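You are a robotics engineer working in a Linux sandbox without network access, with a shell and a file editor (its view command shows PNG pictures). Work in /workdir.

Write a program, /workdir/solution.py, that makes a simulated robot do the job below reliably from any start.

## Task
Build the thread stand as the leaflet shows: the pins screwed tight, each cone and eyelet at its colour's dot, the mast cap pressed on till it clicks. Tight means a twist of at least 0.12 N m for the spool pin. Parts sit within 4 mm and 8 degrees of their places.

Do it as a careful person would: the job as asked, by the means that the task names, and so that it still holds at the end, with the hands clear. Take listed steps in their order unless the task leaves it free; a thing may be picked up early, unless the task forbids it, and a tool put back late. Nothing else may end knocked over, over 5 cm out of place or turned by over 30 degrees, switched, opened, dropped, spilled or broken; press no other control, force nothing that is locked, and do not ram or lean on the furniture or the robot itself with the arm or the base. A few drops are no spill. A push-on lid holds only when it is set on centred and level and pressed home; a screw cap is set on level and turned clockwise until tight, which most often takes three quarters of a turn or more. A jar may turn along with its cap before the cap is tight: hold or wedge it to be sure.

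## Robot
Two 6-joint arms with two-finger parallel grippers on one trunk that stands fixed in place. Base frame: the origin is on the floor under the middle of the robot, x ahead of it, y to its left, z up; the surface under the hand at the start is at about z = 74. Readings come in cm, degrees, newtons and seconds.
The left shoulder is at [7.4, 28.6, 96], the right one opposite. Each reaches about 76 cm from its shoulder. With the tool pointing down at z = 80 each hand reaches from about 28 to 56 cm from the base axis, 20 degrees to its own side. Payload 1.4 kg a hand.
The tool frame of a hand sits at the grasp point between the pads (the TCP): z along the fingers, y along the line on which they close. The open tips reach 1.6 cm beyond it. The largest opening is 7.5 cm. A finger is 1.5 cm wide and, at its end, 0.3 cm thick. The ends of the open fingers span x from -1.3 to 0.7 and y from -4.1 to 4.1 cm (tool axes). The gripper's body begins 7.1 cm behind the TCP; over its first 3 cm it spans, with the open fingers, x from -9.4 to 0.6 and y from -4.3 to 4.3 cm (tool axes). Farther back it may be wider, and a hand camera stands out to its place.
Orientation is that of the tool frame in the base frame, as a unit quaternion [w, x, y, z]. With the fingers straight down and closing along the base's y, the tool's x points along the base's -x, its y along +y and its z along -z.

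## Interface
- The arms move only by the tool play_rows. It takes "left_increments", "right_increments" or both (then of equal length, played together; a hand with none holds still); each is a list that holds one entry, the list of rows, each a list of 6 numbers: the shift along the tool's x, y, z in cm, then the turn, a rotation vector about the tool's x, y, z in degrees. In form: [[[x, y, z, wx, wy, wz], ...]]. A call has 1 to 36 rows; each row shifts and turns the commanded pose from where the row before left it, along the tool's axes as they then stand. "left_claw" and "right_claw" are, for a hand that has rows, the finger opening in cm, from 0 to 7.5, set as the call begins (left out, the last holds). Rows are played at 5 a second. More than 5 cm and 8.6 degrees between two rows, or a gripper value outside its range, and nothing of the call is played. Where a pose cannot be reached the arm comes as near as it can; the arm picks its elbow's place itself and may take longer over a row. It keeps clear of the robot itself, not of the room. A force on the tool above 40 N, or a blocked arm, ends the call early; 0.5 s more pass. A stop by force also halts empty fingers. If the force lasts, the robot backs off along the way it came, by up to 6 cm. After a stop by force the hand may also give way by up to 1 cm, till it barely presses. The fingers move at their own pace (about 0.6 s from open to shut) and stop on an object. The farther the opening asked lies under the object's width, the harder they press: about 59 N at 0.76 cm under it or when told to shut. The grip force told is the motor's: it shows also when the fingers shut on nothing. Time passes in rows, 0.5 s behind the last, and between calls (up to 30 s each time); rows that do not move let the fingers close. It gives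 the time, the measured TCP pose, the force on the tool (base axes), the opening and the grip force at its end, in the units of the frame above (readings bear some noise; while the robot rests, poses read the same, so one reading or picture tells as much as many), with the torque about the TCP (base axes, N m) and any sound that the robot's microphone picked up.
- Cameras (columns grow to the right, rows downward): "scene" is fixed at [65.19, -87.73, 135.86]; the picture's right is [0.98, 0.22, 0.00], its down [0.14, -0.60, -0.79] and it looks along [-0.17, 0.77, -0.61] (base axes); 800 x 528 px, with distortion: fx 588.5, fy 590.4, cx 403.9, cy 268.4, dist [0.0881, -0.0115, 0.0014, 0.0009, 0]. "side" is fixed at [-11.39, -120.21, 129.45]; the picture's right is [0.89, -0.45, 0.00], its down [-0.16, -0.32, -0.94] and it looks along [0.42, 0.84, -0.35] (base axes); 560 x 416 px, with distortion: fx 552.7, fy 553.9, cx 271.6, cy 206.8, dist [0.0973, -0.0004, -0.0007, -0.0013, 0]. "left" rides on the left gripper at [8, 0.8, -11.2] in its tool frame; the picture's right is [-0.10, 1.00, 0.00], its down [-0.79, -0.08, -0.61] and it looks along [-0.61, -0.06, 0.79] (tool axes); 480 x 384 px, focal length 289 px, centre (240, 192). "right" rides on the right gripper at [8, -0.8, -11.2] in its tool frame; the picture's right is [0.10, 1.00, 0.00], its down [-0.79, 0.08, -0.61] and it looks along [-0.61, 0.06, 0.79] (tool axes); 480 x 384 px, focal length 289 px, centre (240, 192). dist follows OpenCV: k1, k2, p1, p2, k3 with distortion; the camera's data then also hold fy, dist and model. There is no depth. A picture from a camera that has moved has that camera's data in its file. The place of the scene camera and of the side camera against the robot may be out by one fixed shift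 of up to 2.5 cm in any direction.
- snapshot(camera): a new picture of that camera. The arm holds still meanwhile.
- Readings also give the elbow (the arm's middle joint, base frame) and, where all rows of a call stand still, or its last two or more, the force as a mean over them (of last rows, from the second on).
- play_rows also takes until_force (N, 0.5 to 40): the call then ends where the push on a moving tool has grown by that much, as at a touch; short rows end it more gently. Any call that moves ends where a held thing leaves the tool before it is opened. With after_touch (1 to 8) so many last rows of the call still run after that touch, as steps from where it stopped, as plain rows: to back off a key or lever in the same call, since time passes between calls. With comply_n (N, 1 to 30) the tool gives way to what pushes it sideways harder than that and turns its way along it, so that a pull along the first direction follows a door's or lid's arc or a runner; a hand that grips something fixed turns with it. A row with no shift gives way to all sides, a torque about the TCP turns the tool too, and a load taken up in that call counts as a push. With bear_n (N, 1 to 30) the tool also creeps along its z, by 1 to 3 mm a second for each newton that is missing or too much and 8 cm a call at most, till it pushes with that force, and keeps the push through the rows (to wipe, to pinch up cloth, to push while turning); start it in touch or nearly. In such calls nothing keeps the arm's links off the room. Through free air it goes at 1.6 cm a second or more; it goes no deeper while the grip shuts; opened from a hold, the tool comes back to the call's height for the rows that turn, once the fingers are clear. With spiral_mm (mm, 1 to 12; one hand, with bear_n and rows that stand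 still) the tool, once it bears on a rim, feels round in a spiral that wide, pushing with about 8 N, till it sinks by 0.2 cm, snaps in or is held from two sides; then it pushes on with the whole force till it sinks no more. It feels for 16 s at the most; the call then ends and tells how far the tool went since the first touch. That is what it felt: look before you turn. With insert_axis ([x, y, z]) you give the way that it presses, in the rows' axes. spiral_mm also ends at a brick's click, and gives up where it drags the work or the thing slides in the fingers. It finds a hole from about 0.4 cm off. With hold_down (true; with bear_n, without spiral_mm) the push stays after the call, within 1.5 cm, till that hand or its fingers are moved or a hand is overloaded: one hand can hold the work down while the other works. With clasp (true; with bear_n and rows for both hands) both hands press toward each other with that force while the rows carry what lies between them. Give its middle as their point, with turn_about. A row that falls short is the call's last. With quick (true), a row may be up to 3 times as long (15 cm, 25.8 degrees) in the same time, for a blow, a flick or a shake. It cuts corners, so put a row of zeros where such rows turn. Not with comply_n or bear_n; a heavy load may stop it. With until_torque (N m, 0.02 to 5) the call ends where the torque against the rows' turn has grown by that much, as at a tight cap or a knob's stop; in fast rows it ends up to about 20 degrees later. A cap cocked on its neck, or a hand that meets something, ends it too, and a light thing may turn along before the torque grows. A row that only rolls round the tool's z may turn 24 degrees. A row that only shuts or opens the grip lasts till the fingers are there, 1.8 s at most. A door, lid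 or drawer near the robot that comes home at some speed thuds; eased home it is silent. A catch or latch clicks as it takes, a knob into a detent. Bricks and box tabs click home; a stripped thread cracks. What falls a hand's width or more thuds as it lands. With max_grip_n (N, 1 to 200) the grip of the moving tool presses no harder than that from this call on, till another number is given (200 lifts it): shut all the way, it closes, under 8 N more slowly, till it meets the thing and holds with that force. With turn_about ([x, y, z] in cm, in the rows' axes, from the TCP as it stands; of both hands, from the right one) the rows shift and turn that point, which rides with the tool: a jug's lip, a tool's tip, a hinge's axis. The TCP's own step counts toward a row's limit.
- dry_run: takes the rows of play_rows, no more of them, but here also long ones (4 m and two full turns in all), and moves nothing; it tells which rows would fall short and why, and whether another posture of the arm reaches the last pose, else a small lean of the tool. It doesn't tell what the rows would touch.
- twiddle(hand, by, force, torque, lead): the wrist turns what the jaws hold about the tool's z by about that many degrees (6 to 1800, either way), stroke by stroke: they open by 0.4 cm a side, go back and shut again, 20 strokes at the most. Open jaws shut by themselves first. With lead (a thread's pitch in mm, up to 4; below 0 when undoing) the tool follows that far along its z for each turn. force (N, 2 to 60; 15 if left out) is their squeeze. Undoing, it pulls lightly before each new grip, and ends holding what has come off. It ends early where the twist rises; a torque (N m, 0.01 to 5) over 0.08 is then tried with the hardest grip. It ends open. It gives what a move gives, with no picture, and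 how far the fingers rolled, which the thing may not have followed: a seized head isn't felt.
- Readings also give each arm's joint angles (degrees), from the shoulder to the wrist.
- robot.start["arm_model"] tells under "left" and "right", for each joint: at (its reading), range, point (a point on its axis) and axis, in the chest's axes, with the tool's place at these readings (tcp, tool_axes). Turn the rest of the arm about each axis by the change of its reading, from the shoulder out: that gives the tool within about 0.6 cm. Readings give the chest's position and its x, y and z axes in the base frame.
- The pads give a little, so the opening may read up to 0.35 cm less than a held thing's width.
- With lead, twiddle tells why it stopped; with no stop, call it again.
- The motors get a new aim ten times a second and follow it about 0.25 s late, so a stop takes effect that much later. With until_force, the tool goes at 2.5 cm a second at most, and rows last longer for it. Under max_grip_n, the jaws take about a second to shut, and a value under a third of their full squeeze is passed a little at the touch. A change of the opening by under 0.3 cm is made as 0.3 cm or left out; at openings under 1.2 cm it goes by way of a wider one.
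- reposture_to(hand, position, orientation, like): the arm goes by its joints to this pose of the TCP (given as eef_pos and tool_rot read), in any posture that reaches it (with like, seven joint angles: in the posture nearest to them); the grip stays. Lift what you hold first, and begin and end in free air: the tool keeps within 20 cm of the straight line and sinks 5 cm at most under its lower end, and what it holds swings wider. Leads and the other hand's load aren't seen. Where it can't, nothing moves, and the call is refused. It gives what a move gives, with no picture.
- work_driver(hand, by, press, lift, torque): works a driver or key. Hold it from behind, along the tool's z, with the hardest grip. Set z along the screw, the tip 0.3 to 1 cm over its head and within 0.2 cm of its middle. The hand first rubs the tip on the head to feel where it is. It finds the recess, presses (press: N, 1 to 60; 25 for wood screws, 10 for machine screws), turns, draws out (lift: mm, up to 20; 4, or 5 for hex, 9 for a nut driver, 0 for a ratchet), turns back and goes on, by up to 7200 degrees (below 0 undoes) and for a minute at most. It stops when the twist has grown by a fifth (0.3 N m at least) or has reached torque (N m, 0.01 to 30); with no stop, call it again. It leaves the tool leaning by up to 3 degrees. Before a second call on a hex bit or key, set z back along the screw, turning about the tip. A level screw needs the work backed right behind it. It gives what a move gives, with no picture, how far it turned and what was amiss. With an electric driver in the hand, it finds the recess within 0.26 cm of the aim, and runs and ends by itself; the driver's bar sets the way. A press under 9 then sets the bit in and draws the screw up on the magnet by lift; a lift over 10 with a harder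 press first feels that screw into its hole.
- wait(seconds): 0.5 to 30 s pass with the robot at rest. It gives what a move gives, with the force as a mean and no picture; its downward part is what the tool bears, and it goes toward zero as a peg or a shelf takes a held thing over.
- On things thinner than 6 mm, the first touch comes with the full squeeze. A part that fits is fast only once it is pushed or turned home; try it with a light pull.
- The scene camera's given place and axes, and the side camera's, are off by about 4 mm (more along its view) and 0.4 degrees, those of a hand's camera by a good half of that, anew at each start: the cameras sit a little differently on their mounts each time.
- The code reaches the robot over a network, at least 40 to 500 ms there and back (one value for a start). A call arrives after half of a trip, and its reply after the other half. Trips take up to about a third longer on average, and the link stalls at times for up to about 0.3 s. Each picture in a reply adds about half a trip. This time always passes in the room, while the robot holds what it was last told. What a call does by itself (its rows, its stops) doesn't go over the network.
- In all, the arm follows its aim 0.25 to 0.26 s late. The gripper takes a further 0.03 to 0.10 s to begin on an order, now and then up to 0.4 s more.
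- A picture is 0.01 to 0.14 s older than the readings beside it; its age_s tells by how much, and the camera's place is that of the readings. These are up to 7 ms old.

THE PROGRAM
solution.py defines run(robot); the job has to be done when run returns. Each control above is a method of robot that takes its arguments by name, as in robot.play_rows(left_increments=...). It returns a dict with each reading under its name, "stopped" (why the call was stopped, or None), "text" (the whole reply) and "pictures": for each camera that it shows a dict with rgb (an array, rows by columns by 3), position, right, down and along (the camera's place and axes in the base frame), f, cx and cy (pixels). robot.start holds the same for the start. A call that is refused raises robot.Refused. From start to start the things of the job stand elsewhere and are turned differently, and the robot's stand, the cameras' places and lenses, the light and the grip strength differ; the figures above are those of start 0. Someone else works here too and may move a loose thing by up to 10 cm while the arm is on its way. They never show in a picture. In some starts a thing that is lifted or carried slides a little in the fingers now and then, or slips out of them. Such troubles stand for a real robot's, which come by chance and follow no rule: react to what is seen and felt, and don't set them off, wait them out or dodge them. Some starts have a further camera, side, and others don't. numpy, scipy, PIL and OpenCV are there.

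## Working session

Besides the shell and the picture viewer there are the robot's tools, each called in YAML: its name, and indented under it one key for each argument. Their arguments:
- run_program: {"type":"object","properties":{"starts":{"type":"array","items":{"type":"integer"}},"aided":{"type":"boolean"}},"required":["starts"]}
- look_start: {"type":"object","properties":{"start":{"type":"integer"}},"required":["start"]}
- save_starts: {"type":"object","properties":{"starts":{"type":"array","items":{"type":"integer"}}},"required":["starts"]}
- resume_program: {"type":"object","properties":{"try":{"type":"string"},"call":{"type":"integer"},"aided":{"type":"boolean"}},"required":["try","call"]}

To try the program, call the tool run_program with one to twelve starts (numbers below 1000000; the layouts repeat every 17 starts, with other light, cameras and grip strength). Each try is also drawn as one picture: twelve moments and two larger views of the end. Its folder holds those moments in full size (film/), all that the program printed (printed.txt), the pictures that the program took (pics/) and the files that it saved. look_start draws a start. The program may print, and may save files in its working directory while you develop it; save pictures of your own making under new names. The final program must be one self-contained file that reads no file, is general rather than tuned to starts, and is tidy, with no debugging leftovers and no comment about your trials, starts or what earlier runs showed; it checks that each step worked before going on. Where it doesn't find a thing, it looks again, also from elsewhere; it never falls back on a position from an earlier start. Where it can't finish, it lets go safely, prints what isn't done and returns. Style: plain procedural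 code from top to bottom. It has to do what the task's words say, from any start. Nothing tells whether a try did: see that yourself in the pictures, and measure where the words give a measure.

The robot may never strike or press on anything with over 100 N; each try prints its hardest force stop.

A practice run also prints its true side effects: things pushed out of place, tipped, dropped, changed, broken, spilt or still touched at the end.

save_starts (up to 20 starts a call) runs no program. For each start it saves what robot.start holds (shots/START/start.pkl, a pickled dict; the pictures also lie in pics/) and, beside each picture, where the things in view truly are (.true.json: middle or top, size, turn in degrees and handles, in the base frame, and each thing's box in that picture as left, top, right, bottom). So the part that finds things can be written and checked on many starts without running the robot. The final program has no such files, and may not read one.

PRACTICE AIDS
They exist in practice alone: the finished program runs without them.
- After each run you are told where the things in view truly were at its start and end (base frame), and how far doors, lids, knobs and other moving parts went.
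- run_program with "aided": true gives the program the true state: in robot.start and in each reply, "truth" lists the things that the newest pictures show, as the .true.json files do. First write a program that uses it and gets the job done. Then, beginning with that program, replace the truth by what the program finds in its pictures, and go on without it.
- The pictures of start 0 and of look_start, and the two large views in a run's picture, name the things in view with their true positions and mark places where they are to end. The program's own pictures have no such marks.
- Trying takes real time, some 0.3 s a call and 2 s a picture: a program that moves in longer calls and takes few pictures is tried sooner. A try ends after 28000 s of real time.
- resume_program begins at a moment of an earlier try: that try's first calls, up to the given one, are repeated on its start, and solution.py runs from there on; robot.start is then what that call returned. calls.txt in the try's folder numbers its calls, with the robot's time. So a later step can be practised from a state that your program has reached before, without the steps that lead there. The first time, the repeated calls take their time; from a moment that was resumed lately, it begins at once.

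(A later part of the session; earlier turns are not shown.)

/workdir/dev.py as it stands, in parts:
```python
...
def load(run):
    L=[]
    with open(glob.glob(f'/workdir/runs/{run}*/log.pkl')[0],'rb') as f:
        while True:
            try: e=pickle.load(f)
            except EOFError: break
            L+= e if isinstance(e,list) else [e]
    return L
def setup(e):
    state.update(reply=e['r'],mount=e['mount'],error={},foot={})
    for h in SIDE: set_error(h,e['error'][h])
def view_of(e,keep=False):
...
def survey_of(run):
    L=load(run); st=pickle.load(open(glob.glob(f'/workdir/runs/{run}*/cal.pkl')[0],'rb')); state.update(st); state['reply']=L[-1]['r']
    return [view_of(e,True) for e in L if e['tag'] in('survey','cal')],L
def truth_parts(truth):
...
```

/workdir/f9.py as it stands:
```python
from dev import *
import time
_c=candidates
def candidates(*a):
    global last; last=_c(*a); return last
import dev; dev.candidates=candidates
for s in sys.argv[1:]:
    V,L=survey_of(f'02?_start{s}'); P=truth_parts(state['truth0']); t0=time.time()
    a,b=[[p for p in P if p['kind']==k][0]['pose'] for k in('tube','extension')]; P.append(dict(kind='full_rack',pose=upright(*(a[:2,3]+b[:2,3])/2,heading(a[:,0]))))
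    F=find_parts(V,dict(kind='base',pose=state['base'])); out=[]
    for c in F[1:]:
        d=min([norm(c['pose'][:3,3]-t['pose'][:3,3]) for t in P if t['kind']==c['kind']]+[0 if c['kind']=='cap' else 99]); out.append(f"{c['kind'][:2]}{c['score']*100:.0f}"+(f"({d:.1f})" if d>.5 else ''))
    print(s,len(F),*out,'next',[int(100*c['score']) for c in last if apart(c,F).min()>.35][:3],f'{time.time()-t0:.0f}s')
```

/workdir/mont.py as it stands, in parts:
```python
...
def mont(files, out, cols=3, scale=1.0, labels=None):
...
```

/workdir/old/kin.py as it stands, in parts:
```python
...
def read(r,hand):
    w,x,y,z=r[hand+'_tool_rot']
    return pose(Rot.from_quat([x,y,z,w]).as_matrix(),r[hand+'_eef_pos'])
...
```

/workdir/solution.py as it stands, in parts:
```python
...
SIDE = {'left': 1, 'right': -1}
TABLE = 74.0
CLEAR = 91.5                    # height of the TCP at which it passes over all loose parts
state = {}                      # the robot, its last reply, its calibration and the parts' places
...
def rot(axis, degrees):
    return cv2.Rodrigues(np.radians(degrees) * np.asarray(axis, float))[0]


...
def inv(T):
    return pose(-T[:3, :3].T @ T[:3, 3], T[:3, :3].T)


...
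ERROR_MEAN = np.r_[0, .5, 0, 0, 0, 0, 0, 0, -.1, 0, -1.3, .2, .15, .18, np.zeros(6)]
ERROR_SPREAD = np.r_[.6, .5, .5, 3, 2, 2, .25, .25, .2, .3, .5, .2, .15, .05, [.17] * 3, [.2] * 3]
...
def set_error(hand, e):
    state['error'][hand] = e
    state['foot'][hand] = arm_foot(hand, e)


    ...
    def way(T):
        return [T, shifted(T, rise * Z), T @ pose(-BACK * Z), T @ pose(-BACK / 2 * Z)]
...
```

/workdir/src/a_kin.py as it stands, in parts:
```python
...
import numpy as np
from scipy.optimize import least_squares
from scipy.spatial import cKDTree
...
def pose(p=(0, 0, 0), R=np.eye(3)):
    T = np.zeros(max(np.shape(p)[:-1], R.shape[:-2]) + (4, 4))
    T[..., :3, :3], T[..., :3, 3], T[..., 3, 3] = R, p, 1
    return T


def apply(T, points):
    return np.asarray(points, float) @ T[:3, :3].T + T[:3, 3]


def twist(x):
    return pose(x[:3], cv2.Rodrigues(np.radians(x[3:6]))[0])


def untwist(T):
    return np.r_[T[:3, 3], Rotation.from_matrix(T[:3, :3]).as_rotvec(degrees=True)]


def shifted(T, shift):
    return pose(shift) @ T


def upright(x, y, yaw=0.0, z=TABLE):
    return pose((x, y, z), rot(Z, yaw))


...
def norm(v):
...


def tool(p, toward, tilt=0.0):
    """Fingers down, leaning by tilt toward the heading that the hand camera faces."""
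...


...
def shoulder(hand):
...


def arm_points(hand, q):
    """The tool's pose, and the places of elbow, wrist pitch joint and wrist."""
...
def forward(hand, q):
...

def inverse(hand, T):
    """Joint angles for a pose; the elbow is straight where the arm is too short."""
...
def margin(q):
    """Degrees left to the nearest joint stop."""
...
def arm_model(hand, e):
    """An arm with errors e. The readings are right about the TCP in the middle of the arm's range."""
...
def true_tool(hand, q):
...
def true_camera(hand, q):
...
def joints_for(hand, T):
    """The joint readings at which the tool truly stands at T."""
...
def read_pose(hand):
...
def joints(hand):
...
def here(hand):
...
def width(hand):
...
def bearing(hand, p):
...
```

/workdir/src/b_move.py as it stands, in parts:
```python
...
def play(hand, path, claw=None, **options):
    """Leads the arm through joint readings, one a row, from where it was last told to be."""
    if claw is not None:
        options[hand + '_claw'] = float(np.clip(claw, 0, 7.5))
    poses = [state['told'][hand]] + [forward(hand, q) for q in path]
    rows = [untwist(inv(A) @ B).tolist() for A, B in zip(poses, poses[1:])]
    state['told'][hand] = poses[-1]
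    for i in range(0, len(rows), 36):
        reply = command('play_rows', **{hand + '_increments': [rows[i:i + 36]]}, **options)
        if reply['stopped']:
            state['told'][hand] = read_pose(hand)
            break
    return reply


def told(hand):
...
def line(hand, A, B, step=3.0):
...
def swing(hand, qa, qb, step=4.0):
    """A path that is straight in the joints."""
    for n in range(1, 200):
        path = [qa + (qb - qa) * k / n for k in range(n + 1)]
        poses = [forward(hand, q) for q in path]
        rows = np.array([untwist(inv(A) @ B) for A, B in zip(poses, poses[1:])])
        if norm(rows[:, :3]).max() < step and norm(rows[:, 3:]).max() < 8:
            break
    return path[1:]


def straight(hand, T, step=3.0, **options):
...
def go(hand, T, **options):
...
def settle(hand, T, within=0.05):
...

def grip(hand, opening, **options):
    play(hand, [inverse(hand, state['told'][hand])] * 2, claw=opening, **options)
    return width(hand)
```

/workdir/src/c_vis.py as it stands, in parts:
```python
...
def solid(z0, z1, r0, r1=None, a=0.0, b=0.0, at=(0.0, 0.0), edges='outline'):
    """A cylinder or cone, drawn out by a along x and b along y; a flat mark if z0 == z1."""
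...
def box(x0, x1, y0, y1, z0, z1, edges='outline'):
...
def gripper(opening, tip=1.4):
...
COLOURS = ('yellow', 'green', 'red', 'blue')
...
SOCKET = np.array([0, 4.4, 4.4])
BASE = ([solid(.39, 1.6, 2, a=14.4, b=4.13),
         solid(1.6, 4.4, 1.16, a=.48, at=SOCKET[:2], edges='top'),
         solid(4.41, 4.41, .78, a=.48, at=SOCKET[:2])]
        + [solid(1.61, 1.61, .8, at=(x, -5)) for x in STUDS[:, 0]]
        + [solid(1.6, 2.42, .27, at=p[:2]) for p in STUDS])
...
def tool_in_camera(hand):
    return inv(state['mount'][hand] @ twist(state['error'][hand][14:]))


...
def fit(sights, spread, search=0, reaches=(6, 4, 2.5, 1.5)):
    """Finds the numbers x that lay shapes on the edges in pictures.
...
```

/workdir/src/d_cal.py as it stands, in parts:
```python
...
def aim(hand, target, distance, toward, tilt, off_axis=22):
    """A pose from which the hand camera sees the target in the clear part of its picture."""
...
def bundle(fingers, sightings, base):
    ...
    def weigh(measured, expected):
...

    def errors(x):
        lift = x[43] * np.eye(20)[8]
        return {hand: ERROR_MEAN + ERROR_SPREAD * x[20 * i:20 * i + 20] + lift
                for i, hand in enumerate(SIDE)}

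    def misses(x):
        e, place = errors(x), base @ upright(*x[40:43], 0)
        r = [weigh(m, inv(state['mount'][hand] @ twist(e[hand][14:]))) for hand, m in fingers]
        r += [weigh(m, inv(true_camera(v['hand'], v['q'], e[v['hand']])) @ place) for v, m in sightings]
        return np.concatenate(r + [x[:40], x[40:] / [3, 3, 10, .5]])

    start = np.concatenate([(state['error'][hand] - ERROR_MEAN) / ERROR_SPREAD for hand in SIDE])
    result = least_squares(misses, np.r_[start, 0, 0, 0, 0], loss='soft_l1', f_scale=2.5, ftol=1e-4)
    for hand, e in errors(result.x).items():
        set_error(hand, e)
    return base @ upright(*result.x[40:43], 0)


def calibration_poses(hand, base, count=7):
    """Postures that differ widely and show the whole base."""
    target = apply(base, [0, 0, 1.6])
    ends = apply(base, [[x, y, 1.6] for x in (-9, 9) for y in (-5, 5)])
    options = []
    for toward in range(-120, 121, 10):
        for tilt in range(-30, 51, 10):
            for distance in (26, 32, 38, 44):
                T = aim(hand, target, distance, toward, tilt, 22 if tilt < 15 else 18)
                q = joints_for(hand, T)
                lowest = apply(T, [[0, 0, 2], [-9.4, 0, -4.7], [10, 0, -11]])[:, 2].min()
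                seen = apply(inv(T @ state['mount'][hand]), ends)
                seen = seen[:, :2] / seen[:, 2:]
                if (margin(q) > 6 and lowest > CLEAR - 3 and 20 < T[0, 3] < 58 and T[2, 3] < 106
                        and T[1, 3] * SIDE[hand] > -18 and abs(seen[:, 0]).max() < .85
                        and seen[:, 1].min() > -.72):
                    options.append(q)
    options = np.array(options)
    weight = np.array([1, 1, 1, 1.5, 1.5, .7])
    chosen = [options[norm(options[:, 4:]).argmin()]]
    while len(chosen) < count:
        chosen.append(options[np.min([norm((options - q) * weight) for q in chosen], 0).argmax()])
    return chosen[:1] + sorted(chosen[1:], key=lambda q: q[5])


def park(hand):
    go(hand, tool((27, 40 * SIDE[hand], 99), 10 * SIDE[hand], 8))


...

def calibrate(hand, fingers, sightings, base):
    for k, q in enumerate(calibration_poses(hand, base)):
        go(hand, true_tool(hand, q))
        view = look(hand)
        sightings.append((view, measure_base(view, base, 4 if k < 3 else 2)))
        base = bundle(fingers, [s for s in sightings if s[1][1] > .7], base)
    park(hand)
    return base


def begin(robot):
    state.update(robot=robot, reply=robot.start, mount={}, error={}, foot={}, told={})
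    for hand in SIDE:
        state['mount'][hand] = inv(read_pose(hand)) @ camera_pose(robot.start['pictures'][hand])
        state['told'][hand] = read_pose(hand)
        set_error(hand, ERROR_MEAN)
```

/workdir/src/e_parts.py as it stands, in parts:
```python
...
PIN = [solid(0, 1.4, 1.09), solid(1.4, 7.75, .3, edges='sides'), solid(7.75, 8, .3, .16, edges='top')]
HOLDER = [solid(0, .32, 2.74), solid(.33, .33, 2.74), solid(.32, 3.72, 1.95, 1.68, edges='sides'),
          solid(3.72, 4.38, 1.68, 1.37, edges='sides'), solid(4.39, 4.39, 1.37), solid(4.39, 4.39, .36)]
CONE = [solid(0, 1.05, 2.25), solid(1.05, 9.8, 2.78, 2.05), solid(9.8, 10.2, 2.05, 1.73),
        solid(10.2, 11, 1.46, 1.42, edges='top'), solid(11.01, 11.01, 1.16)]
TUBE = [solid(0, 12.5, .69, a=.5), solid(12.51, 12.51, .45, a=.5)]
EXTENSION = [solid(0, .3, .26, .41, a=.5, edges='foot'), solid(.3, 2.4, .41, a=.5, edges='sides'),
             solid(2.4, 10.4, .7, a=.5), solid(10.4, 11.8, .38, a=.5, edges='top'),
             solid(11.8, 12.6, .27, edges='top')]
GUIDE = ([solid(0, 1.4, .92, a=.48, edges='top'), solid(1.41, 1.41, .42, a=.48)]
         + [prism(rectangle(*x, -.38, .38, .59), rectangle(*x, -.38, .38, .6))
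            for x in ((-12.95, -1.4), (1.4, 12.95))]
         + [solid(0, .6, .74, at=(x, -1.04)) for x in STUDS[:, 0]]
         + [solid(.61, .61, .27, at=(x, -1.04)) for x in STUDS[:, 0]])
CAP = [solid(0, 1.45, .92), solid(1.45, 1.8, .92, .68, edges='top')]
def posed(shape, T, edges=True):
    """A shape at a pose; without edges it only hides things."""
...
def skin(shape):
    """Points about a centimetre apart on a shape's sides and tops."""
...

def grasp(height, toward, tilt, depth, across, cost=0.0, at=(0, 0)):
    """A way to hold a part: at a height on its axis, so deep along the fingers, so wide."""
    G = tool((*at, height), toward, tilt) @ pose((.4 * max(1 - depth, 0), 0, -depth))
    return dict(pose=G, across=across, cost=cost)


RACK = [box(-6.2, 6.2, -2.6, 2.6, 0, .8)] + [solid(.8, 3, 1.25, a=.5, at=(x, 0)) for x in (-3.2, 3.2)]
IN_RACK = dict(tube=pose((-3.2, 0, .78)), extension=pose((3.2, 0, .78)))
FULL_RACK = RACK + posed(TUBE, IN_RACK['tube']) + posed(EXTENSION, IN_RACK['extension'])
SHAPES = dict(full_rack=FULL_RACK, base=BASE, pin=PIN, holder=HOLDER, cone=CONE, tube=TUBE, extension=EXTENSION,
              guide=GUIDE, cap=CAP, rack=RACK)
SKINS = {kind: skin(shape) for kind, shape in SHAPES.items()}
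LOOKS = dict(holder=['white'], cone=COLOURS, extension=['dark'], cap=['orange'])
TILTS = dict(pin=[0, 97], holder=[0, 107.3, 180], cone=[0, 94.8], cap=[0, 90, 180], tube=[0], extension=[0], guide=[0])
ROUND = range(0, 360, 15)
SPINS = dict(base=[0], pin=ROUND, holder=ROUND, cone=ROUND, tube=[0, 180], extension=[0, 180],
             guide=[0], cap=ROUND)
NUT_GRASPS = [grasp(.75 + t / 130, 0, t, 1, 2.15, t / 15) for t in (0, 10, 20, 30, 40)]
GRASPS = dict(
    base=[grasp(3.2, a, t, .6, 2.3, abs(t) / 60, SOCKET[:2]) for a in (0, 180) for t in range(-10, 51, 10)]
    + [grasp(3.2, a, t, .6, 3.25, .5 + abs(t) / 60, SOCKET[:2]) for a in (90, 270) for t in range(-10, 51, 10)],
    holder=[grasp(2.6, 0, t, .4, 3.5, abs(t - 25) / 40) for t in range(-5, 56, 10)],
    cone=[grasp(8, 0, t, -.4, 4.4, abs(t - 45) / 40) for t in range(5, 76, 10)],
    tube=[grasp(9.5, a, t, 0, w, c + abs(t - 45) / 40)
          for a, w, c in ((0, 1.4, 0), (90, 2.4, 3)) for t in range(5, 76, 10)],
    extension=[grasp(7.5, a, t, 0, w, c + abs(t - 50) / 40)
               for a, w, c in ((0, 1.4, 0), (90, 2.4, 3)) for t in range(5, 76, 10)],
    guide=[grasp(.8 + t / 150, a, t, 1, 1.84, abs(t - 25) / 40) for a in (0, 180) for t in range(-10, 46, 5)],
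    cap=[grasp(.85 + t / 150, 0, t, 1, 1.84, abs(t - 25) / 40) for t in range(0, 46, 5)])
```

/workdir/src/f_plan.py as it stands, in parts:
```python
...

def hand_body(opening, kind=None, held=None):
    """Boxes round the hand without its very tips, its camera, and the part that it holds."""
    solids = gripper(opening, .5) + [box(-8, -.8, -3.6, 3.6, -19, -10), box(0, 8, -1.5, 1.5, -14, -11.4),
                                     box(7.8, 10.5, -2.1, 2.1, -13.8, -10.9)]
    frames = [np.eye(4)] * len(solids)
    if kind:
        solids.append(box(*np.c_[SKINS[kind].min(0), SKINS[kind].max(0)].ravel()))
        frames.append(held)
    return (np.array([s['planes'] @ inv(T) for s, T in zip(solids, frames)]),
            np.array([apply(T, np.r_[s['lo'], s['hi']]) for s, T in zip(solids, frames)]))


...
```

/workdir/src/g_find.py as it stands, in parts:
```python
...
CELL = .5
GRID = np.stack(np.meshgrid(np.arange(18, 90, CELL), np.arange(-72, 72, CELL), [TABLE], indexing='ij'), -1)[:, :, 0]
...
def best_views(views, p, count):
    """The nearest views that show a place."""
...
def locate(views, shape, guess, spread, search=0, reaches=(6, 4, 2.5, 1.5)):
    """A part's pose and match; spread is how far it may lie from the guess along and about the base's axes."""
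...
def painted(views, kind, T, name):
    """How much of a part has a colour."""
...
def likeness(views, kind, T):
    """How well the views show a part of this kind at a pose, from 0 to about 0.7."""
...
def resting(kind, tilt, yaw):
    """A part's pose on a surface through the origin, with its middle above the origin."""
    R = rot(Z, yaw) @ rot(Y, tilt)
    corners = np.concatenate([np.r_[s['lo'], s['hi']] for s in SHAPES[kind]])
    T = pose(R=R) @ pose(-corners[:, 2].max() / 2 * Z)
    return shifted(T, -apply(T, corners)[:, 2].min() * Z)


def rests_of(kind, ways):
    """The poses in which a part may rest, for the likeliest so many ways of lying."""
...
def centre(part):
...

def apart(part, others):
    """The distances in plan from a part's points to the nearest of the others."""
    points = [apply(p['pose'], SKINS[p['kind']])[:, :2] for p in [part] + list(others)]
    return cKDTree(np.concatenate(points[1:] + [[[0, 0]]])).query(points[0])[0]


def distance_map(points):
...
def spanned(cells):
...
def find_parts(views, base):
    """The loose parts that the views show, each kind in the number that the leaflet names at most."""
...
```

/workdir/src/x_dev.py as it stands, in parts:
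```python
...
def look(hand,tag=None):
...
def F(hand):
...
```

```bash
cd /workdir && python3 - <<'E'
import re
def sub(f,a,b,n=1):
    s=open(f).read(); assert a in s,(f,a); open(f,'w').write(s.replace(a,b) if n==0 else s.replace(a,b,n))
sub('src/c_vis.py',"return inv(state['mount'][hand] @ twist(state['error'][hand][14:]))","return inv(state['arm'][hand]['camera'])")
s=open('src/d_cal.py').read()
a=s.index("    def errors(x):"); b=s.index("def calibration_poses")
s=s[:a]+'''    def misses(x):
        for i, hand in enumerate(SIDE):
            e = ERROR_MEAN + ERROR_SPREAD * x[20 * i:20 * i + 20] + x[43] * np.eye(20)[8]
            state['arm'][hand] = arm_model(hand, e)
        place = base @ upright(*x[40:43], 0)
        r = [weigh(m, tool_in_camera(hand)) for hand, m in fingers]
        r += [weigh(m, inv(true_camera(v['hand'], v['q'])) @ place) for v, m in sightings]
        return np.concatenate(r + [x[:40], x[40:] / [3, 3, 10, .5]])

    start = np.concatenate([(state['arm'][hand]['error'] - ERROR_MEAN) / ERROR_SPREAD for hand in SIDE])
    x = least_squares(misses, np.r_[start, 0, 0, 0, 0], loss='soft_l1', f_scale=2.5, ftol=1e-4).x
    misses(x)
    return base @ upright(*x[40:43], 0)


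'''+s[b:]
s=s.replace("mount={}, error={}, foot={}, told={})","mount={}, arm={}, told={})").replace("set_error(hand, ERROR_MEAN)","state['arm'][hand] = arm_model(hand, ERROR_MEAN)").replace("lowest > CLEAR - 3","lowest > TABLE + 14.5")
open('src/d_cal.py','w').write(s)
sub('src/g_find.py',"R = rot(Z, yaw) @ rot(Y, tilt)","R = rot(Z, yaw) @ rot(X, tilt)")
s=open('src/e_parts.py').read()
a=s.index("RACK = [box")
s=s[:a]+'''RACK = [box(-6.2, 6.2, -2.6, 2.6, 0, .8)] + [solid(.8, 3, 1.25, a=.5, at=(x, 0)) for x in (-3.2, 3.2)]
IN_RACK = dict(tube=pose((-3.2, 0, .78)), extension=pose((3.2, 0, .78)))
FULL_RACK = RACK + posed(TUBE, IN_RACK['tube']) + posed(EXTENSION, IN_RACK['extension'])
SHAPES = dict(base=BASE, pin=PIN, holder=HOLDER, cone=CONE, tube=TUBE, extension=EXTENSION,
              guide=GUIDE, cap=CAP, rack=RACK, full_rack=FULL_RACK)
SKINS = {kind: skin(shape) for kind, shape in SHAPES.items()}
LOOKS = dict(holder=['white'], cone=COLOURS, extension=['dark'], cap=['orange'])
# The tilts at which a part can rest, and the turns about its axis that leave it the same.
TILTS = dict(pin=[0, 97], holder=[0, 107.3, 180], cone=[0, 94.8], cap=[0, 90, 180], tube=[90],
             extension=[90], guide=[0])
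ROUND = range(0, 360, 15)
SPINS = dict(base=[0], pin=ROUND, holder=ROUND, cone=ROUND, tube=[0, 180], extension=[0, 180],
             guide=[0], cap=ROUND)
SQUEEZE = dict(base=200, pin=38, holder=30, cone=20, tube=45, extension=45, guide=45, cap=200)

NUT_GRASPS = [grasp(.8 + t / 130, 0, t, 1, 2.15, t / 15) for t in (0, 10, 20, 30, 40)]
GRASPS = dict(
    base=[grasp(3.2, a, t, .6, 3.25, abs(t - 20) / 40, SOCKET[:2]) for a in (90, 270) for t in range(0, 56, 5)],
    pin=NUT_GRASPS + [grasp(5.9, 0, 66, 1.1, .6), grasp(4.8, 0, -52, 1.3, .6, .5), grasp(4.8, 0, -60, 1.2, .6, .5)]
    + [grasp(3.6, 0, t + a, .8 + t / 130, .6) for a in (97, -97) for t in (0, 20, 40)],
    holder=[grasp(2.6, 0, t, .4, 3.5, abs(t - 25) / 40) for t in range(-5, 56, 10)]
    + [grasp(3.5, 0, 60, depth, 3.4, cost) for depth, cost in ((1, 3), (1.7, 12))]
    + [grasp(2.8, 0, t, .4, 3.5, 2) for t in (75, 107, 135, 165, 180, 195, -107, -75, -60)],
    cone=[grasp(8, 0, t, -.4, 4.4, abs(t - 45) / 40) for t in range(5, 76, 10)]
    + [grasp(6, 0, t, -.4, 4.8, 2) for t in (95, 120, -95, -70, -50)],
    tube=[grasp(11, a, t, .3, w, cost + abs(t - 45) / 40)
          for a, w, cost in ((0, 1.4, 0), (90, 2.4, 1)) for t in range(5, 76, 10)]
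    + [grasp(9, 90, t, 1.1, 2.4, 3) for t in (60, 90, 120, -90, -60)],
    extension=[grasp(7.5, a, t, 0, w, cost + abs(t - 50) / 40)
               for a, w, cost in ((0, 1.4, 0), (90, 2.4, 1)) for t in range(5, 76, 10)]
    + [grasp(7, 90, t, 1.1, 2.4, 3) for t in (60, 90, 120, -90, -60)],
    guide=[grasp(.75 + abs(t) / 150, a, t, 1, 1.84, abs(t - 20) / 40) for a in (0, 180) for t in range(-10, 46, 10)]
    + [grasp(1.12 + t / 160, a, t, 1, 2.8, 1 + abs(t - 35) / 40) for a in (90, 270) for t in (15, 25, 35, 40, 45)],
    cap=[grasp(.8 + t / 150, 0, t, 1, 1.84, abs(t - 20) / 40) for t in range(0, 46, 5)]
    + [grasp(.9, 0, t, 1, 1.84, 2) for t in (90, 135, 180, -90, -45)])
'''
open('src/e_parts.py','w').write(s)
E
git init -q 2>/dev/null; mv src/g_find.py src/f_find.py; rm src/f_plan.py
cat > src/g_plan.py <<'E'


# ---------------------------------------------------------------- keeping clear

# Balls round the hand (middle in the tool's frame, radius) that must keep off the robot's body.
HAND_BALLS = np.array([[8.9, 0, -13.1, 3.25], [4.8, 0, -14.2, 5.5], [-4.4, 2.26, -5.7, 7.27],
                       [-4.4, -2.26, -5.7, 7.27], [0, 0, 0, 4.75], [-4.4, 0, -16.6, 5]])


def body_gap(hand, q):
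    """How far the hand stays from the trunk's beam and from its own arm's column."""
    p = (forward(hand, q) @ np.c_[HAND_BALLS[:, :3], np.ones(6)].T).swapaxes(-1, -2)[..., :3]
    beam = norm(p - np.clip(p, [-20, -42.3, 80.7], [14.45, 42.3, 85.2]))
    column = norm(p - np.clip(p, shoulder(hand) - 11 * Z, shoulder(hand) + 1.6 * Z)) - 3.5
    return (np.minimum(beam, column) - HAND_BALLS[:, 3]).min(-1)


def awkwardness(hand, T):
    """What it costs to stand at a pose: more near the joints' stops, infinite out of reach."""
    q = joints_for(hand, T)
    room, gap = margin(q), body_gap(hand, q)
    cost = (6 / np.maximum(room, 1) + (25 / np.maximum(q[..., 2] - 13.8, 1)) ** 2 + (q[..., 4] / 60) ** 2
            + (q[..., 5] / 130) ** 2 + .7 * np.maximum(3 - gap, 0))
    return np.where((room > 1.5) & (gap > .8) & (T[..., 1, 3] * SIDE[hand] > -32), cost, np.inf)


def obstacles(*but):
    return np.r_[points_of([p for p in state['parts'] if not any(p is other for other in but)]), state['strange']]


def hand_body(opening, part=None):
    """Faces and corners of boxes round the hand, its camera and the part that it holds."""
    solids = gripper(opening) + [box(-8, -.8, -3.6, 3.6, -19, -10), box(0, 8, -1.5, 1.5, -14, -11.4),
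                                 box(7.8, 10.5, -2.1, 2.1, -13.8, -10.9)]
    corners = np.array([np.r_[s['lo'], s['hi']] for s in solids])
    corners[..., 2] = np.minimum(corners[..., 2], .5)          # the very tips may touch the table
    planes = np.array([s['planes'] for s in solids])
    if part:
        s = box(*np.c_[SKINS[part['kind']].min(0), SKINS[part['kind']].max(0)].ravel())
        planes = np.r_[planes, [s['planes'] @ inv(part['held'])]]
        corners = np.r_[corners, [apply(part['held'], np.r_[s['lo'], s['hi']])]]
    return planes, corners


def over_table(T, body):
    return (T[..., 2, :3] @ body[1].reshape(-1, 3).T).min(-1) + T[..., 2, 3] - TABLE


def gaps(hand, q, body, points):
    """How far each piece of the hand and the arm stays from the points, and the hand from the table."""
    T = true_tool(hand, q)
    _, elbow, bend, wrist = arm_points(hand, q)
    balls = np.array([wrist, bend, .75 * bend + .25 * elbow, .5 * bend + .5 * elbow])
    near = np.r_[points[norm(points - (T[:3, 3] + wrist) / 2) < 24], [[0, 0, 0]]]
    inside = body[0][..., :3] @ apply(inv(T), near).T + body[0][..., 3:]
    return np.r_[inside.max(1).min(1), norm(near - balls[:, None]).min(1) - 4.5, over_table(T, body)]


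def crowding(hand, T, rise, body, points):
    """What it costs to come straight down to a pose between the points."""
    d = np.min([gaps(hand, joints_for(hand, shifted(T, up * Z)), body, points)
                for up in np.linspace(0, rise, int(rise / 3) + 1)], 0)
    return np.inf if d.min() < .2 else (np.maximum(1.8 - d, 0) ** 2).sum() / 2


def raised(hand, q, body):
    """The posture with the shoulder drawn back till the hand passes over the loose parts."""
    while over_table(true_tool(hand, q), body) < 15 and q[1] > -40:
        q = q + [0, -2, .7, 0, 0, 0]
    return q


def route(hand, goal, body, points):
    """A path of joint readings that passes over and between the parts."""
    def room(q):
        return min(gaps(hand, q, body, points).min(), body_gap(hand, q) - .5, margin(q) + 1)

    start = joints(hand)
    random = np.random.default_rng(0)
    (a, room_a), (b, room_b) = ((forward(hand, q)[:3, 3], room(q)) for q in (start, goal))
    best = -np.inf, None
    for attempt in range(-1 if norm(a - b) < 10 else 0, 120):
        vias = [raised(hand, q, body) for q in (start, goal)] if attempt >= 0 else []
        if attempt > 0:
            vias.insert(1, np.mean(vias, 0))
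            vias = [q + min(attempt / 20, 1.5) * size * random.normal([0, -3, 3, -2, 0, 0], [6, 7, 9, 9, 5, 5])
                    for q, size in zip(vias, (1, 1.5, 1))]
        stops = [start] + vias + [goal]
        path = [q for p, r in zip(stops, stops[1:]) for q in swing(hand, p, r, 3)]
        spare = 0
        for q, p in zip(path, forward(hand, np.array(path))[:, :3, 3]):
            spare = min(spare, room(q) - min(2.5, room_a + .15 * norm(p - a), room_b + .15 * norm(p - b)))
            if spare < best[0]:
                break
        best = max(best, (spare, path), key=lambda option: option[0])
        if best[0] > -.3:
            break
    return best[1]


def travel(hand, T, part=None, claw=None):
    """Goes to a pose by a clear way, with the part that the hand holds, if any."""
    for other in SIDE:
        if other != hand and state['busy'] == other:
            travel(other, parking(other))
    body = hand_body(max(width(hand), claw or 0), part)
    state['told'][hand], state['busy'] = read_pose(hand), hand
    return play(hand, route(hand, joints_for(hand, T), body, obstacles(part)), claw)


# ---------------------------------------------------------------- choosing how to move a part

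SPOTS = np.array([[x, y, TABLE] for x in np.arange(26, 62, 4.5) for y in np.arange(-45, 46, 4.5)])


def holds_of(kind):
    return [(hand, g) for hand in SIDE for g in GRASPS[kind]]


def turns_of(kind):
    return pose(R=rot(Z, np.array(SPINS[kind])))


def rise_over(kind, P, T):
    """How far the hand rises from T to have its tips well over a part at P."""
    return np.maximum(apply(P, SKINS[kind])[:, 2].max() + 3.5 - T[..., 2, 3], 4.5)


def hold_costs(kind, P, shifts=np.zeros((1, 3)), rise=None):
    """The costs of holding a part at shifts of a pose: by shift, by hand and grasp, and by spin."""
    costs = np.full((len(shifts), 2 * len(GRASPS[kind]), len(SPINS[kind])), np.inf, np.float32)
    for k, (hand, g) in enumerate(holds_of(kind)):
        T = P @ turns_of(kind) @ g['pose']
        usable = (abs(T[:, 2, 1]) < .1) & (over_table(shifted(T, shifts[0]), g['body']) > .3)
        if usable.any():
            T = T[usable]
            up = np.outer(rise_over(kind, P, T) if rise is None else np.full(len(T), rise), Z)
            low, high = (awkwardness(hand, (pose(shifts)[:, None] @ A).reshape(-1, 4, 4)) for A in (T, shifted(T, up)))
            costs[:, k, usable] = (g['cost'] + .7 * low + .5 * high).reshape(len(shifts), -1)
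    return costs


def free_places(part, points):
    """Poses at which a part can be laid down for a while, their tolls and their costs of holding."""
    kind = part['kind']
    if kind not in state['lays']:
        rests = rests_of(kind, 2)[::1 + (kind != 'guide')]
        state['lays'][kind] = (np.concatenate([shifted(rest, SPOTS) for rest in rests]),
                               np.concatenate([hold_costs(kind, rest, SPOTS) for rest in rests]))
    places, costs = state['lays'][kind]
    edge = cv2.distanceTransform(state['table'].astype(np.uint8), cv2.DIST_L2, 5) * CELL
    cells = ((places[:, :2, :3] @ SKINS[kind][::3].T + places[:, :2, 3:]).swapaxes(1, 2) - GRID[0, 0, :2]) / CELL
    room = cv2.remap(np.minimum(edge - .5, distance_map(points)).astype(np.float32),
                     cells[..., ::-1].astype(np.float32), None, cv2.INTER_LINEAR).min(1)
    tolls = 4 + .6 * np.maximum(5 - room, 0) + 2 * (places[:, 2, 2] < .9) + norm(places[:, :2, 3] - centre(part)[:2]) / 40
    return places[room > 1.5], tolls[room > 1.5], costs[room > 1.5]


def best_chain(costs, tolls, ends):
    """The cheapest moves (from, hold, to) from place 0 to one of the ends, and their cost."""
    total, came = np.r_[0, np.full(len(costs) - 1, np.inf)], np.zeros((len(costs), 2), int)
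    for _ in range(4):
        lifted = total[:, None] + costs
        laid = lifted.min(0) + costs + tolls[:, None]
        hold, better = laid.argmin(1), laid.min(1) < total
        came[better] = np.c_[lifted.argmin(0)[hold], hold][better]
        total = np.minimum(total, laid.min(1))
    chain, place = [], ends[total[ends].argmin()]
    cost = total[place]
    while place and cost < np.inf:
        chain.insert(0, (*came[place], place))
        place = came[place][0]
    return chain, cost


def plan_move(part, seat=None, rise=0.0, hold=None, keep_off=np.zeros((0, 3))):
    """The next move of a part on its way to a seat, by way of free places where one grasp can't do it.

    With no seat the part only goes to a free place away from the points keep_off.
    """
    kind, points = part['kind'], obstacles(part)
    holds, turns = holds_of(kind), turns_of(kind)
    places, tolls, costs = free_places(part, np.r_[points, keep_off])
    places, tolls = np.r_[[part['pose'], part['pose'] if seat is None else seat], places], np.r_[0, 0, tolls]
    costs = np.r_[hold_costs(kind, places[0]), hold_costs(kind, places[1], rise=rise), costs] + 1.5
    for k, (hand, g) in enumerate(holds):
        if seat is None or hold and not (hand == hold[0] and g is hold[1]):
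            costs[1, k] = np.inf
        if 'held' in part and not (hand == part['hand'] and g is part['grasp']):
            costs[0, k] = np.inf
    least, checked = costs.min(2), set()
    while True:
        chain, cost = best_chain(least, tolls, np.arange(2, len(places)) if seat is None else np.array([1]))
        stances = {(n, k, costs[n, k].argmin()) for a, k, b in chain for n in (a, b)}
        if stances <= checked:
            break
        for n, k, spin in stances - checked:
            T = places[n] @ turns[spin] @ holds[k][1]['pose']
            up = rise if n == 1 else rise_over(kind, places[n], T)
            costs[n, k, spin] += crowding(holds[k][0], T, up, holds[k][1]['body'], points) - 1.5
            least[n, k] = costs[n, k].min()
        checked |= stances
    if not chain:
        return dict(cost=np.inf)
    _, k, n = chain[0]
    return dict(cost=cost, part=part, hand=holds[k][0], grasp=holds[k][1], last=len(chain) == 1,
                turn=turns[costs[0, k].argmin()], place=places[n] @ turns[costs[n, k].argmin()])
E
python3 - <<'E'
def sub(f,a,b,n=1):
    s=open(f).read(); assert a in s,(f,a); open(f,'w').write(s.replace(a,b) if n==0 else s.replace(a,b,n))
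# hand_body goes with the shapes, so that each grasp can carry its own
s=open('/workdir/src/g_plan.py').read()
a=s.index("def hand_body"); b=s.index("def over_table")
hb=s[a:b]; open('/workdir/src/g_plan.py','w').write(s[:a]+s[b:])
sub('/workdir/src/e_parts.py',"def grasp(height",hb+"def grasp(height")
sub('/workdir/src/e_parts.py',"return dict(pose=G, across=across, cost=cost)","return dict(pose=G, across=across, opening=across + 1.8, body=hand_body(across + 1.8), cost=cost)")
s=open('/workdir/src/f_find.py').read()
import re
s=re.sub(r"surroundings\(parts=(\[?\w+\]?)\)",r"points_of(\1)",s)
s=s.replace("def apart(part, others):","def points_of(parts):\n    return np.concatenate([apply(part['pose'], SKINS[part['kind']]) for part in parts] + [[[0, 0, 0]]])\n\n\ndef apart(part, others):")
s=s.replace('''    points = [apply(p['pose'], SKINS[p['kind']])[:, :2] for p in [part] + list(others)]
    return cKDTree(np.concatenate(points[1:] + [[[0, 0]]])).query(points[0])[0]''','''    return cKDTree(points_of(others)[:, :2]).query(points_of([part])[:-1, :2])[0]''')
open('/workdir/src/f_find.py','w').write(s)
s=open('/workdir/dev.py').read()
s=s.replace("""    state.update(reply=e['r'],mount=e['mount'],error={},foot={})
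    for h in SIDE: set_error(h,e['error'][h])""","""    state.update(reply=e['r'],mount=e['mount']); state['arm']={h:arm_model(h,e['error'][h]) for h in SIDE}""")
s=s.replace("state.update(st); state['reply']=L[-1]['r']","state.update(st); state['reply']=L[-1]['r']\n    if 'error' in st: state['arm']={h:arm_model(h,st['error'][h]) for h in SIDE}")
open('/workdir/dev.py','w').write(s)
E
python3 f9.py 17 24
```

```text
17 16 gu46 co55 co54 co53(0.5) co48 ho54 ho48 ho45(0.5) ho45(0.5) ca70 fu36 pi35 pi34 pi31 pi27 next [13, 12, 10] 15s
24 16 gu61 co64 co56 co55 co48(0.6) ho51 ho49 ho49 ho49 ca74 fu39 pi36 pi30 pi28 pi17(35.8) next [14, 8, 7] 17s
```

```bash
cd /workdir && cat > src/h_do.py <<'E'


# ---------------------------------------------------------------- looking for a part again

def survey(hand, shift=(0, 0, 0)):
    """Pictures of the hand's half of the table."""
    return [watch(hand, np.array([x, y * SIDE[hand], TABLE]) + shift, distance, tilt)
            for x, y, tilt, distance in ((32, 45, -3, 36), (44, 38, 8, 38), (58, 54, 24, 42), (66, 33, 26, 42),
                                         (64, 8, 26, 42), (46, 6, 10, 38), (31, -4, -6, 36), (32, 22, -6, 36))]


def watch(hand, target, distance, tilt, aside=0):
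    """A picture of a place, taken as nearly as wished as the arm and the room allow."""
    options = [(aim(hand, target, distance + d, .6 * bearing(hand, target) + aside + a, tilt + t),
                abs(d) / 2 + abs(a) / 10 + abs(t) / 3)
               for d in (-6, 0, 6, 12) for a in (-30, 0, 30) for t in range(-12, 49, 6)]
    poses = np.array([T for T, _ in options])
    costs = np.array([cost for _, cost in options]) + .3 * awkwardness(hand, poses)
    body, points = hand_body(0), obstacles()
    for i in np.argsort(costs)[:np.isfinite(costs).sum()]:
        if over_table(poses[i], body) > 15 and gaps(hand, joints_for(hand, poses[i]), body, points).min() > 2.5:
            travel(hand, poses[i], claw=0)
            break
    return look(hand)


def views_around(p):
    hands = [hand for hand in SIDE if p[1] * SIDE[hand] > -8]
    return [watch(hand, p, 34, np.clip(norm(p[:2] - shoulder(hand)[:2]) - 32, -5, 40), aside)
            for hand in hands for aside in ((0,), (-30, 30))[len(hands) == 1]]


def seek(part):
    """Looks for a part that is not where it was thought to be: near by, and then everywhere."""
    raise RuntimeError(f"the {part['kind']} can't be found")


# ---------------------------------------------------------------- handling parts

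def lift(hand, height):
    """Straight up, or as far up as the arm goes."""
    path = np.array(line(hand, told(hand), shifted(told(hand), height * Z), 1.5))
    play(hand, path[np.minimum.accumulate(np.minimum(margin(path), body_gap(hand, path))) > .4])


def holding(part):
    return abs(width(part['hand']) - part['grasp']['across']) < .2 * part['grasp']['across'] + .2


def let_go(part, rise):
    hand = part['hand']
    grip(hand, part['grasp']['across'] + 1.4)
    del part['held']
    state['told'][hand] = read_pose(hand)
    lift(hand, rise)


def take(move):
    """Picks a part up. Tells whether that worked; if not, the part's place has been looked up anew."""
    part, hand, g = move['part'], move['hand'], move['grasp']
    kind, G = part['kind'], move['turn'] @ g['pose']
    rise = rise_over(kind, part['pose'], part['pose'] @ G)
    travel(hand, shifted(part['pose'] @ G, rise * Z), claw=g['opening'])
    view = look(hand)
    turnable = SPINS[kind] != ROUND or part['pose'][2, 2] < .9
    P, match = locate([view], SHAPES[kind], part['pose'], [.6, .6, .12, 0, 0, 5 * turnable], search=12)
    note('take', kind, hand, untwist(inv(part['pose']) @ P), match, likeness([view], kind, P))
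    if match < .3:
        seek(part)
        return False
    off = norm((P - part['pose'])[:2, 3])
    part['pose'] = shifted(P, (part['pose'] - P)[2, 3] * Z)
    if off > 1.2 or not np.isfinite(awkwardness(hand, P @ G)):
        return False
    T = P @ G
    straight(hand, shifted(T, 1.8 * Z), step=1.5)
    settle(hand, shifted(T, 1.8 * Z), .08)
    straight(hand, shifted(T, -.2 * Z * (g['across'] < 1)), step=.7)
    held = inv(here(hand)) @ P @ move['turn']
    note(' down', (here(hand) - T)[:3, 3], F(hand))
    squeeze(hand, SQUEEZE[kind])
    part.update(hand=hand, grasp=g, held=shifted(held, -(held @ g['pose'])[1, 3] * Y))
    note(' shut', F(hand))
    if holding(part):
        lift(hand, 4.5)
    if holding(part):
        return True
    let_go(part, rise)
    seek(part)
    return False


def bring(part, P):
    """Carries a part to a pose and measures how it lies in the hand. Gives the picture, or None if it is lost."""
    hand, kind = part['hand'], part['kind']
    travel(hand, P @ inv(part['held']), part)
    settle(hand, P @ inv(part['held']), .1)
    if not holding(part):
        let_go(part, 2)
        seek(part)
        return None
    return look_in_hand(part)


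def look_in_hand(part):
    view, C = look(part['hand']), tool_in_camera(part['hand'])
    best = -1, None
    for pitch, search in ((0, 5), (0, 18), (8, 18), (-8, 18), (18, 25), (-18, 25)):
        held = twist([0, 0, 0, 0, pitch, 0]) @ part['held']
        x, match, _ = fit([(view, SHAPES[part['kind']], lambda x: C @ twist(x) @ held)],
                          np.array([.25, .08, .25, 1.5, 3, 1.5]) * (1, 2)[search > 5], search)
        if match > best[0] + .1:
            best = match, twist(x) @ held
        if best[0] > .55:
            break
    note(' held', untwist(best[1] @ inv(part['held'])), best[0])
    part['held'] = best[1]
    return view


def set_down(move):
    part, hand, P = move['part'], move['hand'], move['place']
    if bring(part, shifted(P, 3 * Z)):
        T = P @ inv(part['held'])
        settle(hand, shifted(T, 2 * Z), .1)
        straight(hand, shifted(T, -.25 * Z), step=.5)
        note(' set', (here(hand) - T)[:3, 3], F(hand))
        straight(hand, shifted(T, (here(hand) - T)[2, 3] * Z))
        part['pose'] = P
        let_go(part, rise_over(part['kind'], P, T))


def fetch(parts, seat, rise, hold=None):
    """Gets one of the parts into a hand in a way that suits its seat, and tells the move that is left."""
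    for _ in range(14):
        move = min((plan_move(part, seat, rise, hold) for part in parts), key=lambda m: m['cost'])
        if move['cost'] == np.inf:
            raise RuntimeError(f"no {parts[0]['kind']} can be brought to its place")
        note('move', move['cost'], move['last'], centre(move['part']), move['place'][:3, 3], move['place'][2, 2], move['grasp']['pose'][2, 2:])
        if take(move):
            if move['last']:
                return move
            set_down(move)
    raise RuntimeError(f"the {parts[0]['kind']} could not be picked up")


# ---------------------------------------------------------------- fitting parts

def loose(kind):
    return [p for p in state['parts'] if p['kind'] == kind and 'seat' not in p]


def fix(part, seat):
    part.update(seat=seat, pose=state['base']['pose'] @ seat)


def seen_shift(view, part, target, point):
    """How far from where it is thought to be a picture shows a point of the target that a held part fits on."""
    B = state['base']['pose']
    in_front = posed(SHAPES[part['kind']], inv(B) @ true_tool(view['hand'], view['q']) @ part['held'], False)
    built = [p for p in state['parts'] if 'seat' in p]
    seen, match = locate([view], sum((posed(SHAPES[p['kind']], p['seat']) for p in built), in_front),
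                         B, [.4, .4, .2, .3, .3, .6], search=10)
    first = apply(seen @ inv(B), point) - point, match
    shape = sum((posed(SHAPES[p['kind']], p['seat'], p is target) for p in built), in_front)
    seen, match = locate([view], shape, seen, [.15, .15, .1, 0, 0, 0], reaches=(4, 2.5, 1.5))
    note(' target', *first, apply(seen @ inv(B), point) - point, match)
    return apply(seen @ inv(B), point) - point


def tries(T):
    """Tool poses round an aim: first along the camera's view, in which the picture tells least."""
    across = T[:3, 1]
    along = np.cross(across, Z)
    return [shifted(T, a * along + b * across) for a, b in
            ((0, 0), (.22, 0), (-.22, 0), (0, .16), (0, -.16), (.44, 0), (-.44, 0),
             (.22, .16), (-.22, -.16), (.22, -.16), (-.22, .16))]


def slide_down(hand, T, levels):
    """Lowers the tool level by level over T; tells whether nothing held it up."""
    for z in levels:
        straight(hand, shifted(T, z * Z), step=.5)
        note('  level', z, (here(hand) - T)[:3, 3], F(hand))
        if (here(hand) - T)[2, 3] > max(z, 0) + .55:
            return False
    return True


# For each kind: the height over its seat at which it first meets its partner, and the levels to feel at.
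ENTRIES = dict(holder=(6.6, (5.6, -.2)), cone=(6.3, (3.1, -.2)), tube=(2.8, (1.8, -.2)),
               extension=(2.4, (1.4, -.3)), guide=(2.2, (1.4, .5, -.2)), cap=(.8, (.2, -.2, -.6, -1, -1.5, -2)))


def put_on(parts, target, seat):
    """Sets one of the parts on the target; seat is its pose on the base."""
    kind = parts[0]['kind']
    entry, levels = ENTRIES[kind]
    for _ in range(4):
        move = fetch(parts, state['base']['pose'] @ seat, entry + 1)
        part, hand, P = move['part'], move['hand'], move['place']
        view = bring(part, shifted(P, (entry + 1) * Z))
        if not view:
            continue
        T = shifted(P, seen_shift(view, part, target, P[:3, 3] + entry * Z)) @ inv(part['held'])
        for T in tries(T):
            straight(hand, shifted(T, (entry + .6) * Z))
            settle(hand, shifted(T, (entry + .6) * Z))
            if slide_down(hand, T, levels):
                break
            if kind == 'cap':
                break
            straight(hand, shifted(T, (entry + .6) * Z), step=1)
        else:
            raise RuntimeError(f'the {kind} would not go on')
        look(hand, 'down')
        straight(hand, shifted(T, (here(hand) - T)[2, 3] * Z))
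        let_go(part, rise_over(kind, P, T))
        fix(part, seat)
        look(hand, 'after')
        report(part)
        return part


# ---------------------------------------------------------------- screwing

def best_stroke(seat):
    """The hand, the grasp and the headings, clockwise, with which a nut is best turned at its seat."""
    headings, points, best = np.arange(175, -180, -5), obstacles(), (-np.inf, None)
    for hand in SIDE:
        for g in NUT_GRASPS:
            poses = pose(seat[:3, 3], rot(Z, headings)) @ g['pose']
            cost = np.maximum(awkwardness(hand, poses), awkwardness(hand, shifted(poses, Z)))
            fine = [c < 7 and gaps(hand, joints_for(hand, T), g['body'], points).min() > .5 for T, c in zip(poses, cost)]
            for run in np.split(np.arange(len(headings)), np.flatnonzero(np.diff(fine)) + 1):
                worth = min(5 * (len(run) - 1), 190) - 20 * g['cost'] - 5 * np.mean(cost[run])
                if fine[run[0]] and len(run) > 10 and worth > best[0]:
                    easy = run[(cost + awkwardness(hand, shifted(poses, 9 * Z)))[run].argmin()]
                    best = worth, (hand, g, headings[run[0]], headings[easy], headings[run[-1]])
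    return best[1]


def arc(hand, axis, G, start, end, sink=0.0, step=7.5):
    """The path of a tool that holds a thing by G and turns it about an upright axis."""
    share = np.linspace(0, 1, int(abs(end - start) / step) + 2)[1:]
    return list(joints_for(hand, pose(axis - np.outer(share * sink, Z), rot(Z, start + share * (end - start))) @ G))


def twist_felt(hand):
    return state['reply'][hand + '_wrist_torque'][2]


def screw_on(stud):
    """Sets a pin on a stud and turns it till it is tight."""
    seat = state['base']['pose'] @ pose(stud)
    hand, g, first, easy, last = best_stroke(seat)
    note('stroke', hand, g['cost'], first, easy, last)
    part = fetch(loose('pin'), seat, 3, (hand, g))['part']
    P = pose(seat[:3, 3], rot(Z, easy))
    view = bring(part, shifted(P, 3 * Z))
    P = shifted(P, seen_shift(view, part, state['base'], P[:3, 3]))
    G = inv(part['held'])
    settle(hand, shifted(P @ G, 1.5 * Z))
    slide_down(hand, P @ G, (.6, .2))
    axis = P[:3, 3] + .3 * Z
    play(hand, arc(hand, axis, G, easy, first))
    note(' back', (here(hand) @ inv(G) - P)[:3, 3], F(hand))
    play(hand, arc(hand, axis, G, first, last))
    note(' turn', (here(hand) @ inv(G) - P)[:3, 3], F(hand))
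    straight(hand, shifted(told(hand), 1.2 * Z), step=.4)
    note(' pull', (here(hand) @ inv(G) - P)[:3, 3], F(hand))
    straight(hand, shifted(told(hand), -1.0 * Z), step=.4)
    axis, sink, felt = P[:3, 3] + .55 * Z, (first - last) / 3600, []
    for stroke in range(int(9 * 360 / (first - last))):
        grip(hand, g['opening'])
        state['told'][hand] = read_pose(hand)
        play(hand, arc(hand, axis, G, last, first, step=16), quick=True)
        settle(hand, pose(axis, rot(Z, first)) @ G, .08)
        squeeze(hand, SQUEEZE['pin'])
        play(hand, arc(hand, axis, G, first, last, sink))
        axis = axis - sink * Z
        felt.append(twist_felt(hand))
        if stroke > 4 and felt[-1] > np.median(felt) + .15:
            break
    note(' felt', np.array(felt), F(hand))
    grip(hand, g['opening'])
    state['told'][hand] = read_pose(hand)
    play(hand, arc(hand, axis, G, last, easy, step=16), quick=True)
    let_go(part, 9)
    fix(part, pose(stud))
    look(hand, 'after')
    report(part)
    return part
E
python3 - <<'E'
def sub(f,a,b,n=1):
    s=open(f).read(); assert a in s,(f,a); open(f,'w').write(s.replace(a,b) if n==0 else s.replace(a,b,n))
s=open('src/d_cal.py').read()
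a=s.index("def park(hand)"); b=s.index("def calibrate(")
s=s[:a]+'''def parking(hand):
    return tool((27, 44 * SIDE[hand], 99), 15 * SIDE[hand], 8)


'''+s[b:]
s=s.replace("    park(hand)\n","    go(hand, parking(hand))\n").replace("arm={}, told={})","arm={}, told={}, lays={}, parts=[],\n                 strange=np.zeros((0, 3)), busy=None)")
open('src/d_cal.py','w').write(s)
sub('src/b_move.py','''    return width(hand)''','''

def squeeze(hand, force):
    play(hand, [inverse(hand, state['told'][hand])] * 2, claw=0, max_grip_n=force)''')
sub('src/b_move.py',"def grip(hand, opening, **options):\n    play(hand, [inverse(hand, state['told'][hand])] * 2, claw=opening, **options)","def grip(hand, opening):\n    play(hand, [inverse(hand, state['told'][hand])] * 2, claw=opening)")
sub('src/b_move.py',"    return reply\n","")
sub('src/b_move.py','''    for n in range(1, 200):
        path = [qa + (qb - qa) * k / n for k in range(n + 1)]
        poses = [forward(hand, q) for q in path]
        rows = np.array([untwist(inv(A) @ B) for A, B in zip(poses, poses[1:])])
        if norm(rows[:, :3]).max() < step and norm(rows[:, 3:]).max() < 8:
            break
    return path[1:]''','''    poses = forward(hand, np.linspace(qa, qb, 21))
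    rows = inv(poses[:-1]) @ poses[1:]
    turns = np.degrees(Rotation.from_matrix(rows[:, :3, :3]).magnitude())
    count = int(20 * max(norm(rows[:, :3, 3]).max() / step, turns.max() / 8)) + 1
    return list(np.linspace(qa, qb, count + 1)[1:])''')
E
cat > src/i_job.py <<'E'


# ---------------------------------------------------------------- the job

def map_table(views):
    """Notes where the parts and the free table are, and what else stands in the way."""
    parts = find_parts(views, state['base'])
    for rack in [p for p in parts if p['kind'] == 'full_rack']:
        rack['kind'] = 'rack'
        parts += [dict(kind=kind, pose=rack['pose'] @ T) for kind, T in IN_RACK.items()]
    cones = [p for p in parts if p['kind'] == 'cone']
    shares = [[painted(best_views(views, centre(p), 4), 'cone', p['pose'], c) for c in COLOURS] for p in cones]
    for i, j in zip(*linear_sum_assignment(np.reshape(shares, (-1, 4)), maximize=True)):
        cones[i]['colour'] = COLOURS[j]
    state['parts'] = parts
    state['table'] = state['bare'] | (distance_map(points_of(parts)) < 3) & spanned(state['bare'])
    known = state['table'] | (distance_map(points_of(parts)) < 4.5)
    inside = cv2.distanceTransform((~known).astype(np.uint8), cv2.DIST_L2, 5) * CELL
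    odd = (inside > 1) & (GRID[..., 0] > 55)
    state['strange'] = (GRID + np.minimum(1.6 * inside, 30)[..., None] * Z)[::2, ::2][odd[::2, ::2]]
E
sed -i 's/from scipy.optimize import least_squares/from scipy.optimize import least_squares, linear_sum_assignment/' src/a_kin.py
cat > m1.py <<'E'
from dev import *
import time
ims=[]
for s in sys.argv[1:]:
    V,L=survey_of(f'021_start{s}')
    state['base']=dict(kind='base',pose=state['base'],seat=np.eye(4)); state.update(lays={},busy=None)
    map_table(V)
    pickle.dump({k:v for k,v in state.items() if k not in('robot','reply')},open(f'/workdir/v/s{s}.pkl','wb'))
    im=np.zeros(GRID.shape[:2]+(3,),np.uint8); im[state['table']]=90; im[state['bare']]=160
    for pts,c in((points_of(state['parts'])[:-1],(0,255,0)),(state['strange'],None)):
        for p in pts:
            i,j=np.round((p[:2]-GRID[0,0,:2])/CELL).astype(int)
            if 0<=i<im.shape[0] and 0<=j<im.shape[1]: im[i,j]=c or (255-8*(p[2]-74),0,255)
    ims.append(im.transpose(1,0,2)[::-1].copy()); print(s,[p.get('colour') for p in state['parts'] if p['kind']=='cone'],len(state['strange']))
pickle.dump(ims,open(f'/workdir/v/m{sys.argv[1]}.pkl','wb'))
E
(python3 m1.py 17 18 19 20 21 & python3 m1.py 22 23 24 25; wait) && python3 -c "
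import pickle; from mont import mont
mont(pickle.load(open('v/m17.pkl','rb'))+pickle.load(open('v/m22.pkl','rb')),'v/a.png',5,2,[str(i) for i in range(17,26)])"
```

```text
22 ['blue', 'red', 'green', 'yellow'] 1070
23 ['green', 'blue', 'yellow', 'red'] 1402
24 ['blue', 'green', 'red', 'yellow'] 1340
25 ['red', 'blue', 'green', 'yellow'] 1762
17 ['green', 'red', 'blue', 'yellow'] 1479
18 ['blue', 'green', 'red', 'yellow'] 2193
19 ['blue', 'green', 'yellow', 'red'] 1789
20 ['blue', 'red', 'green', 'yellow'] 1048
21 ['blue', 'green', 'red', 'yellow'] 1199
```

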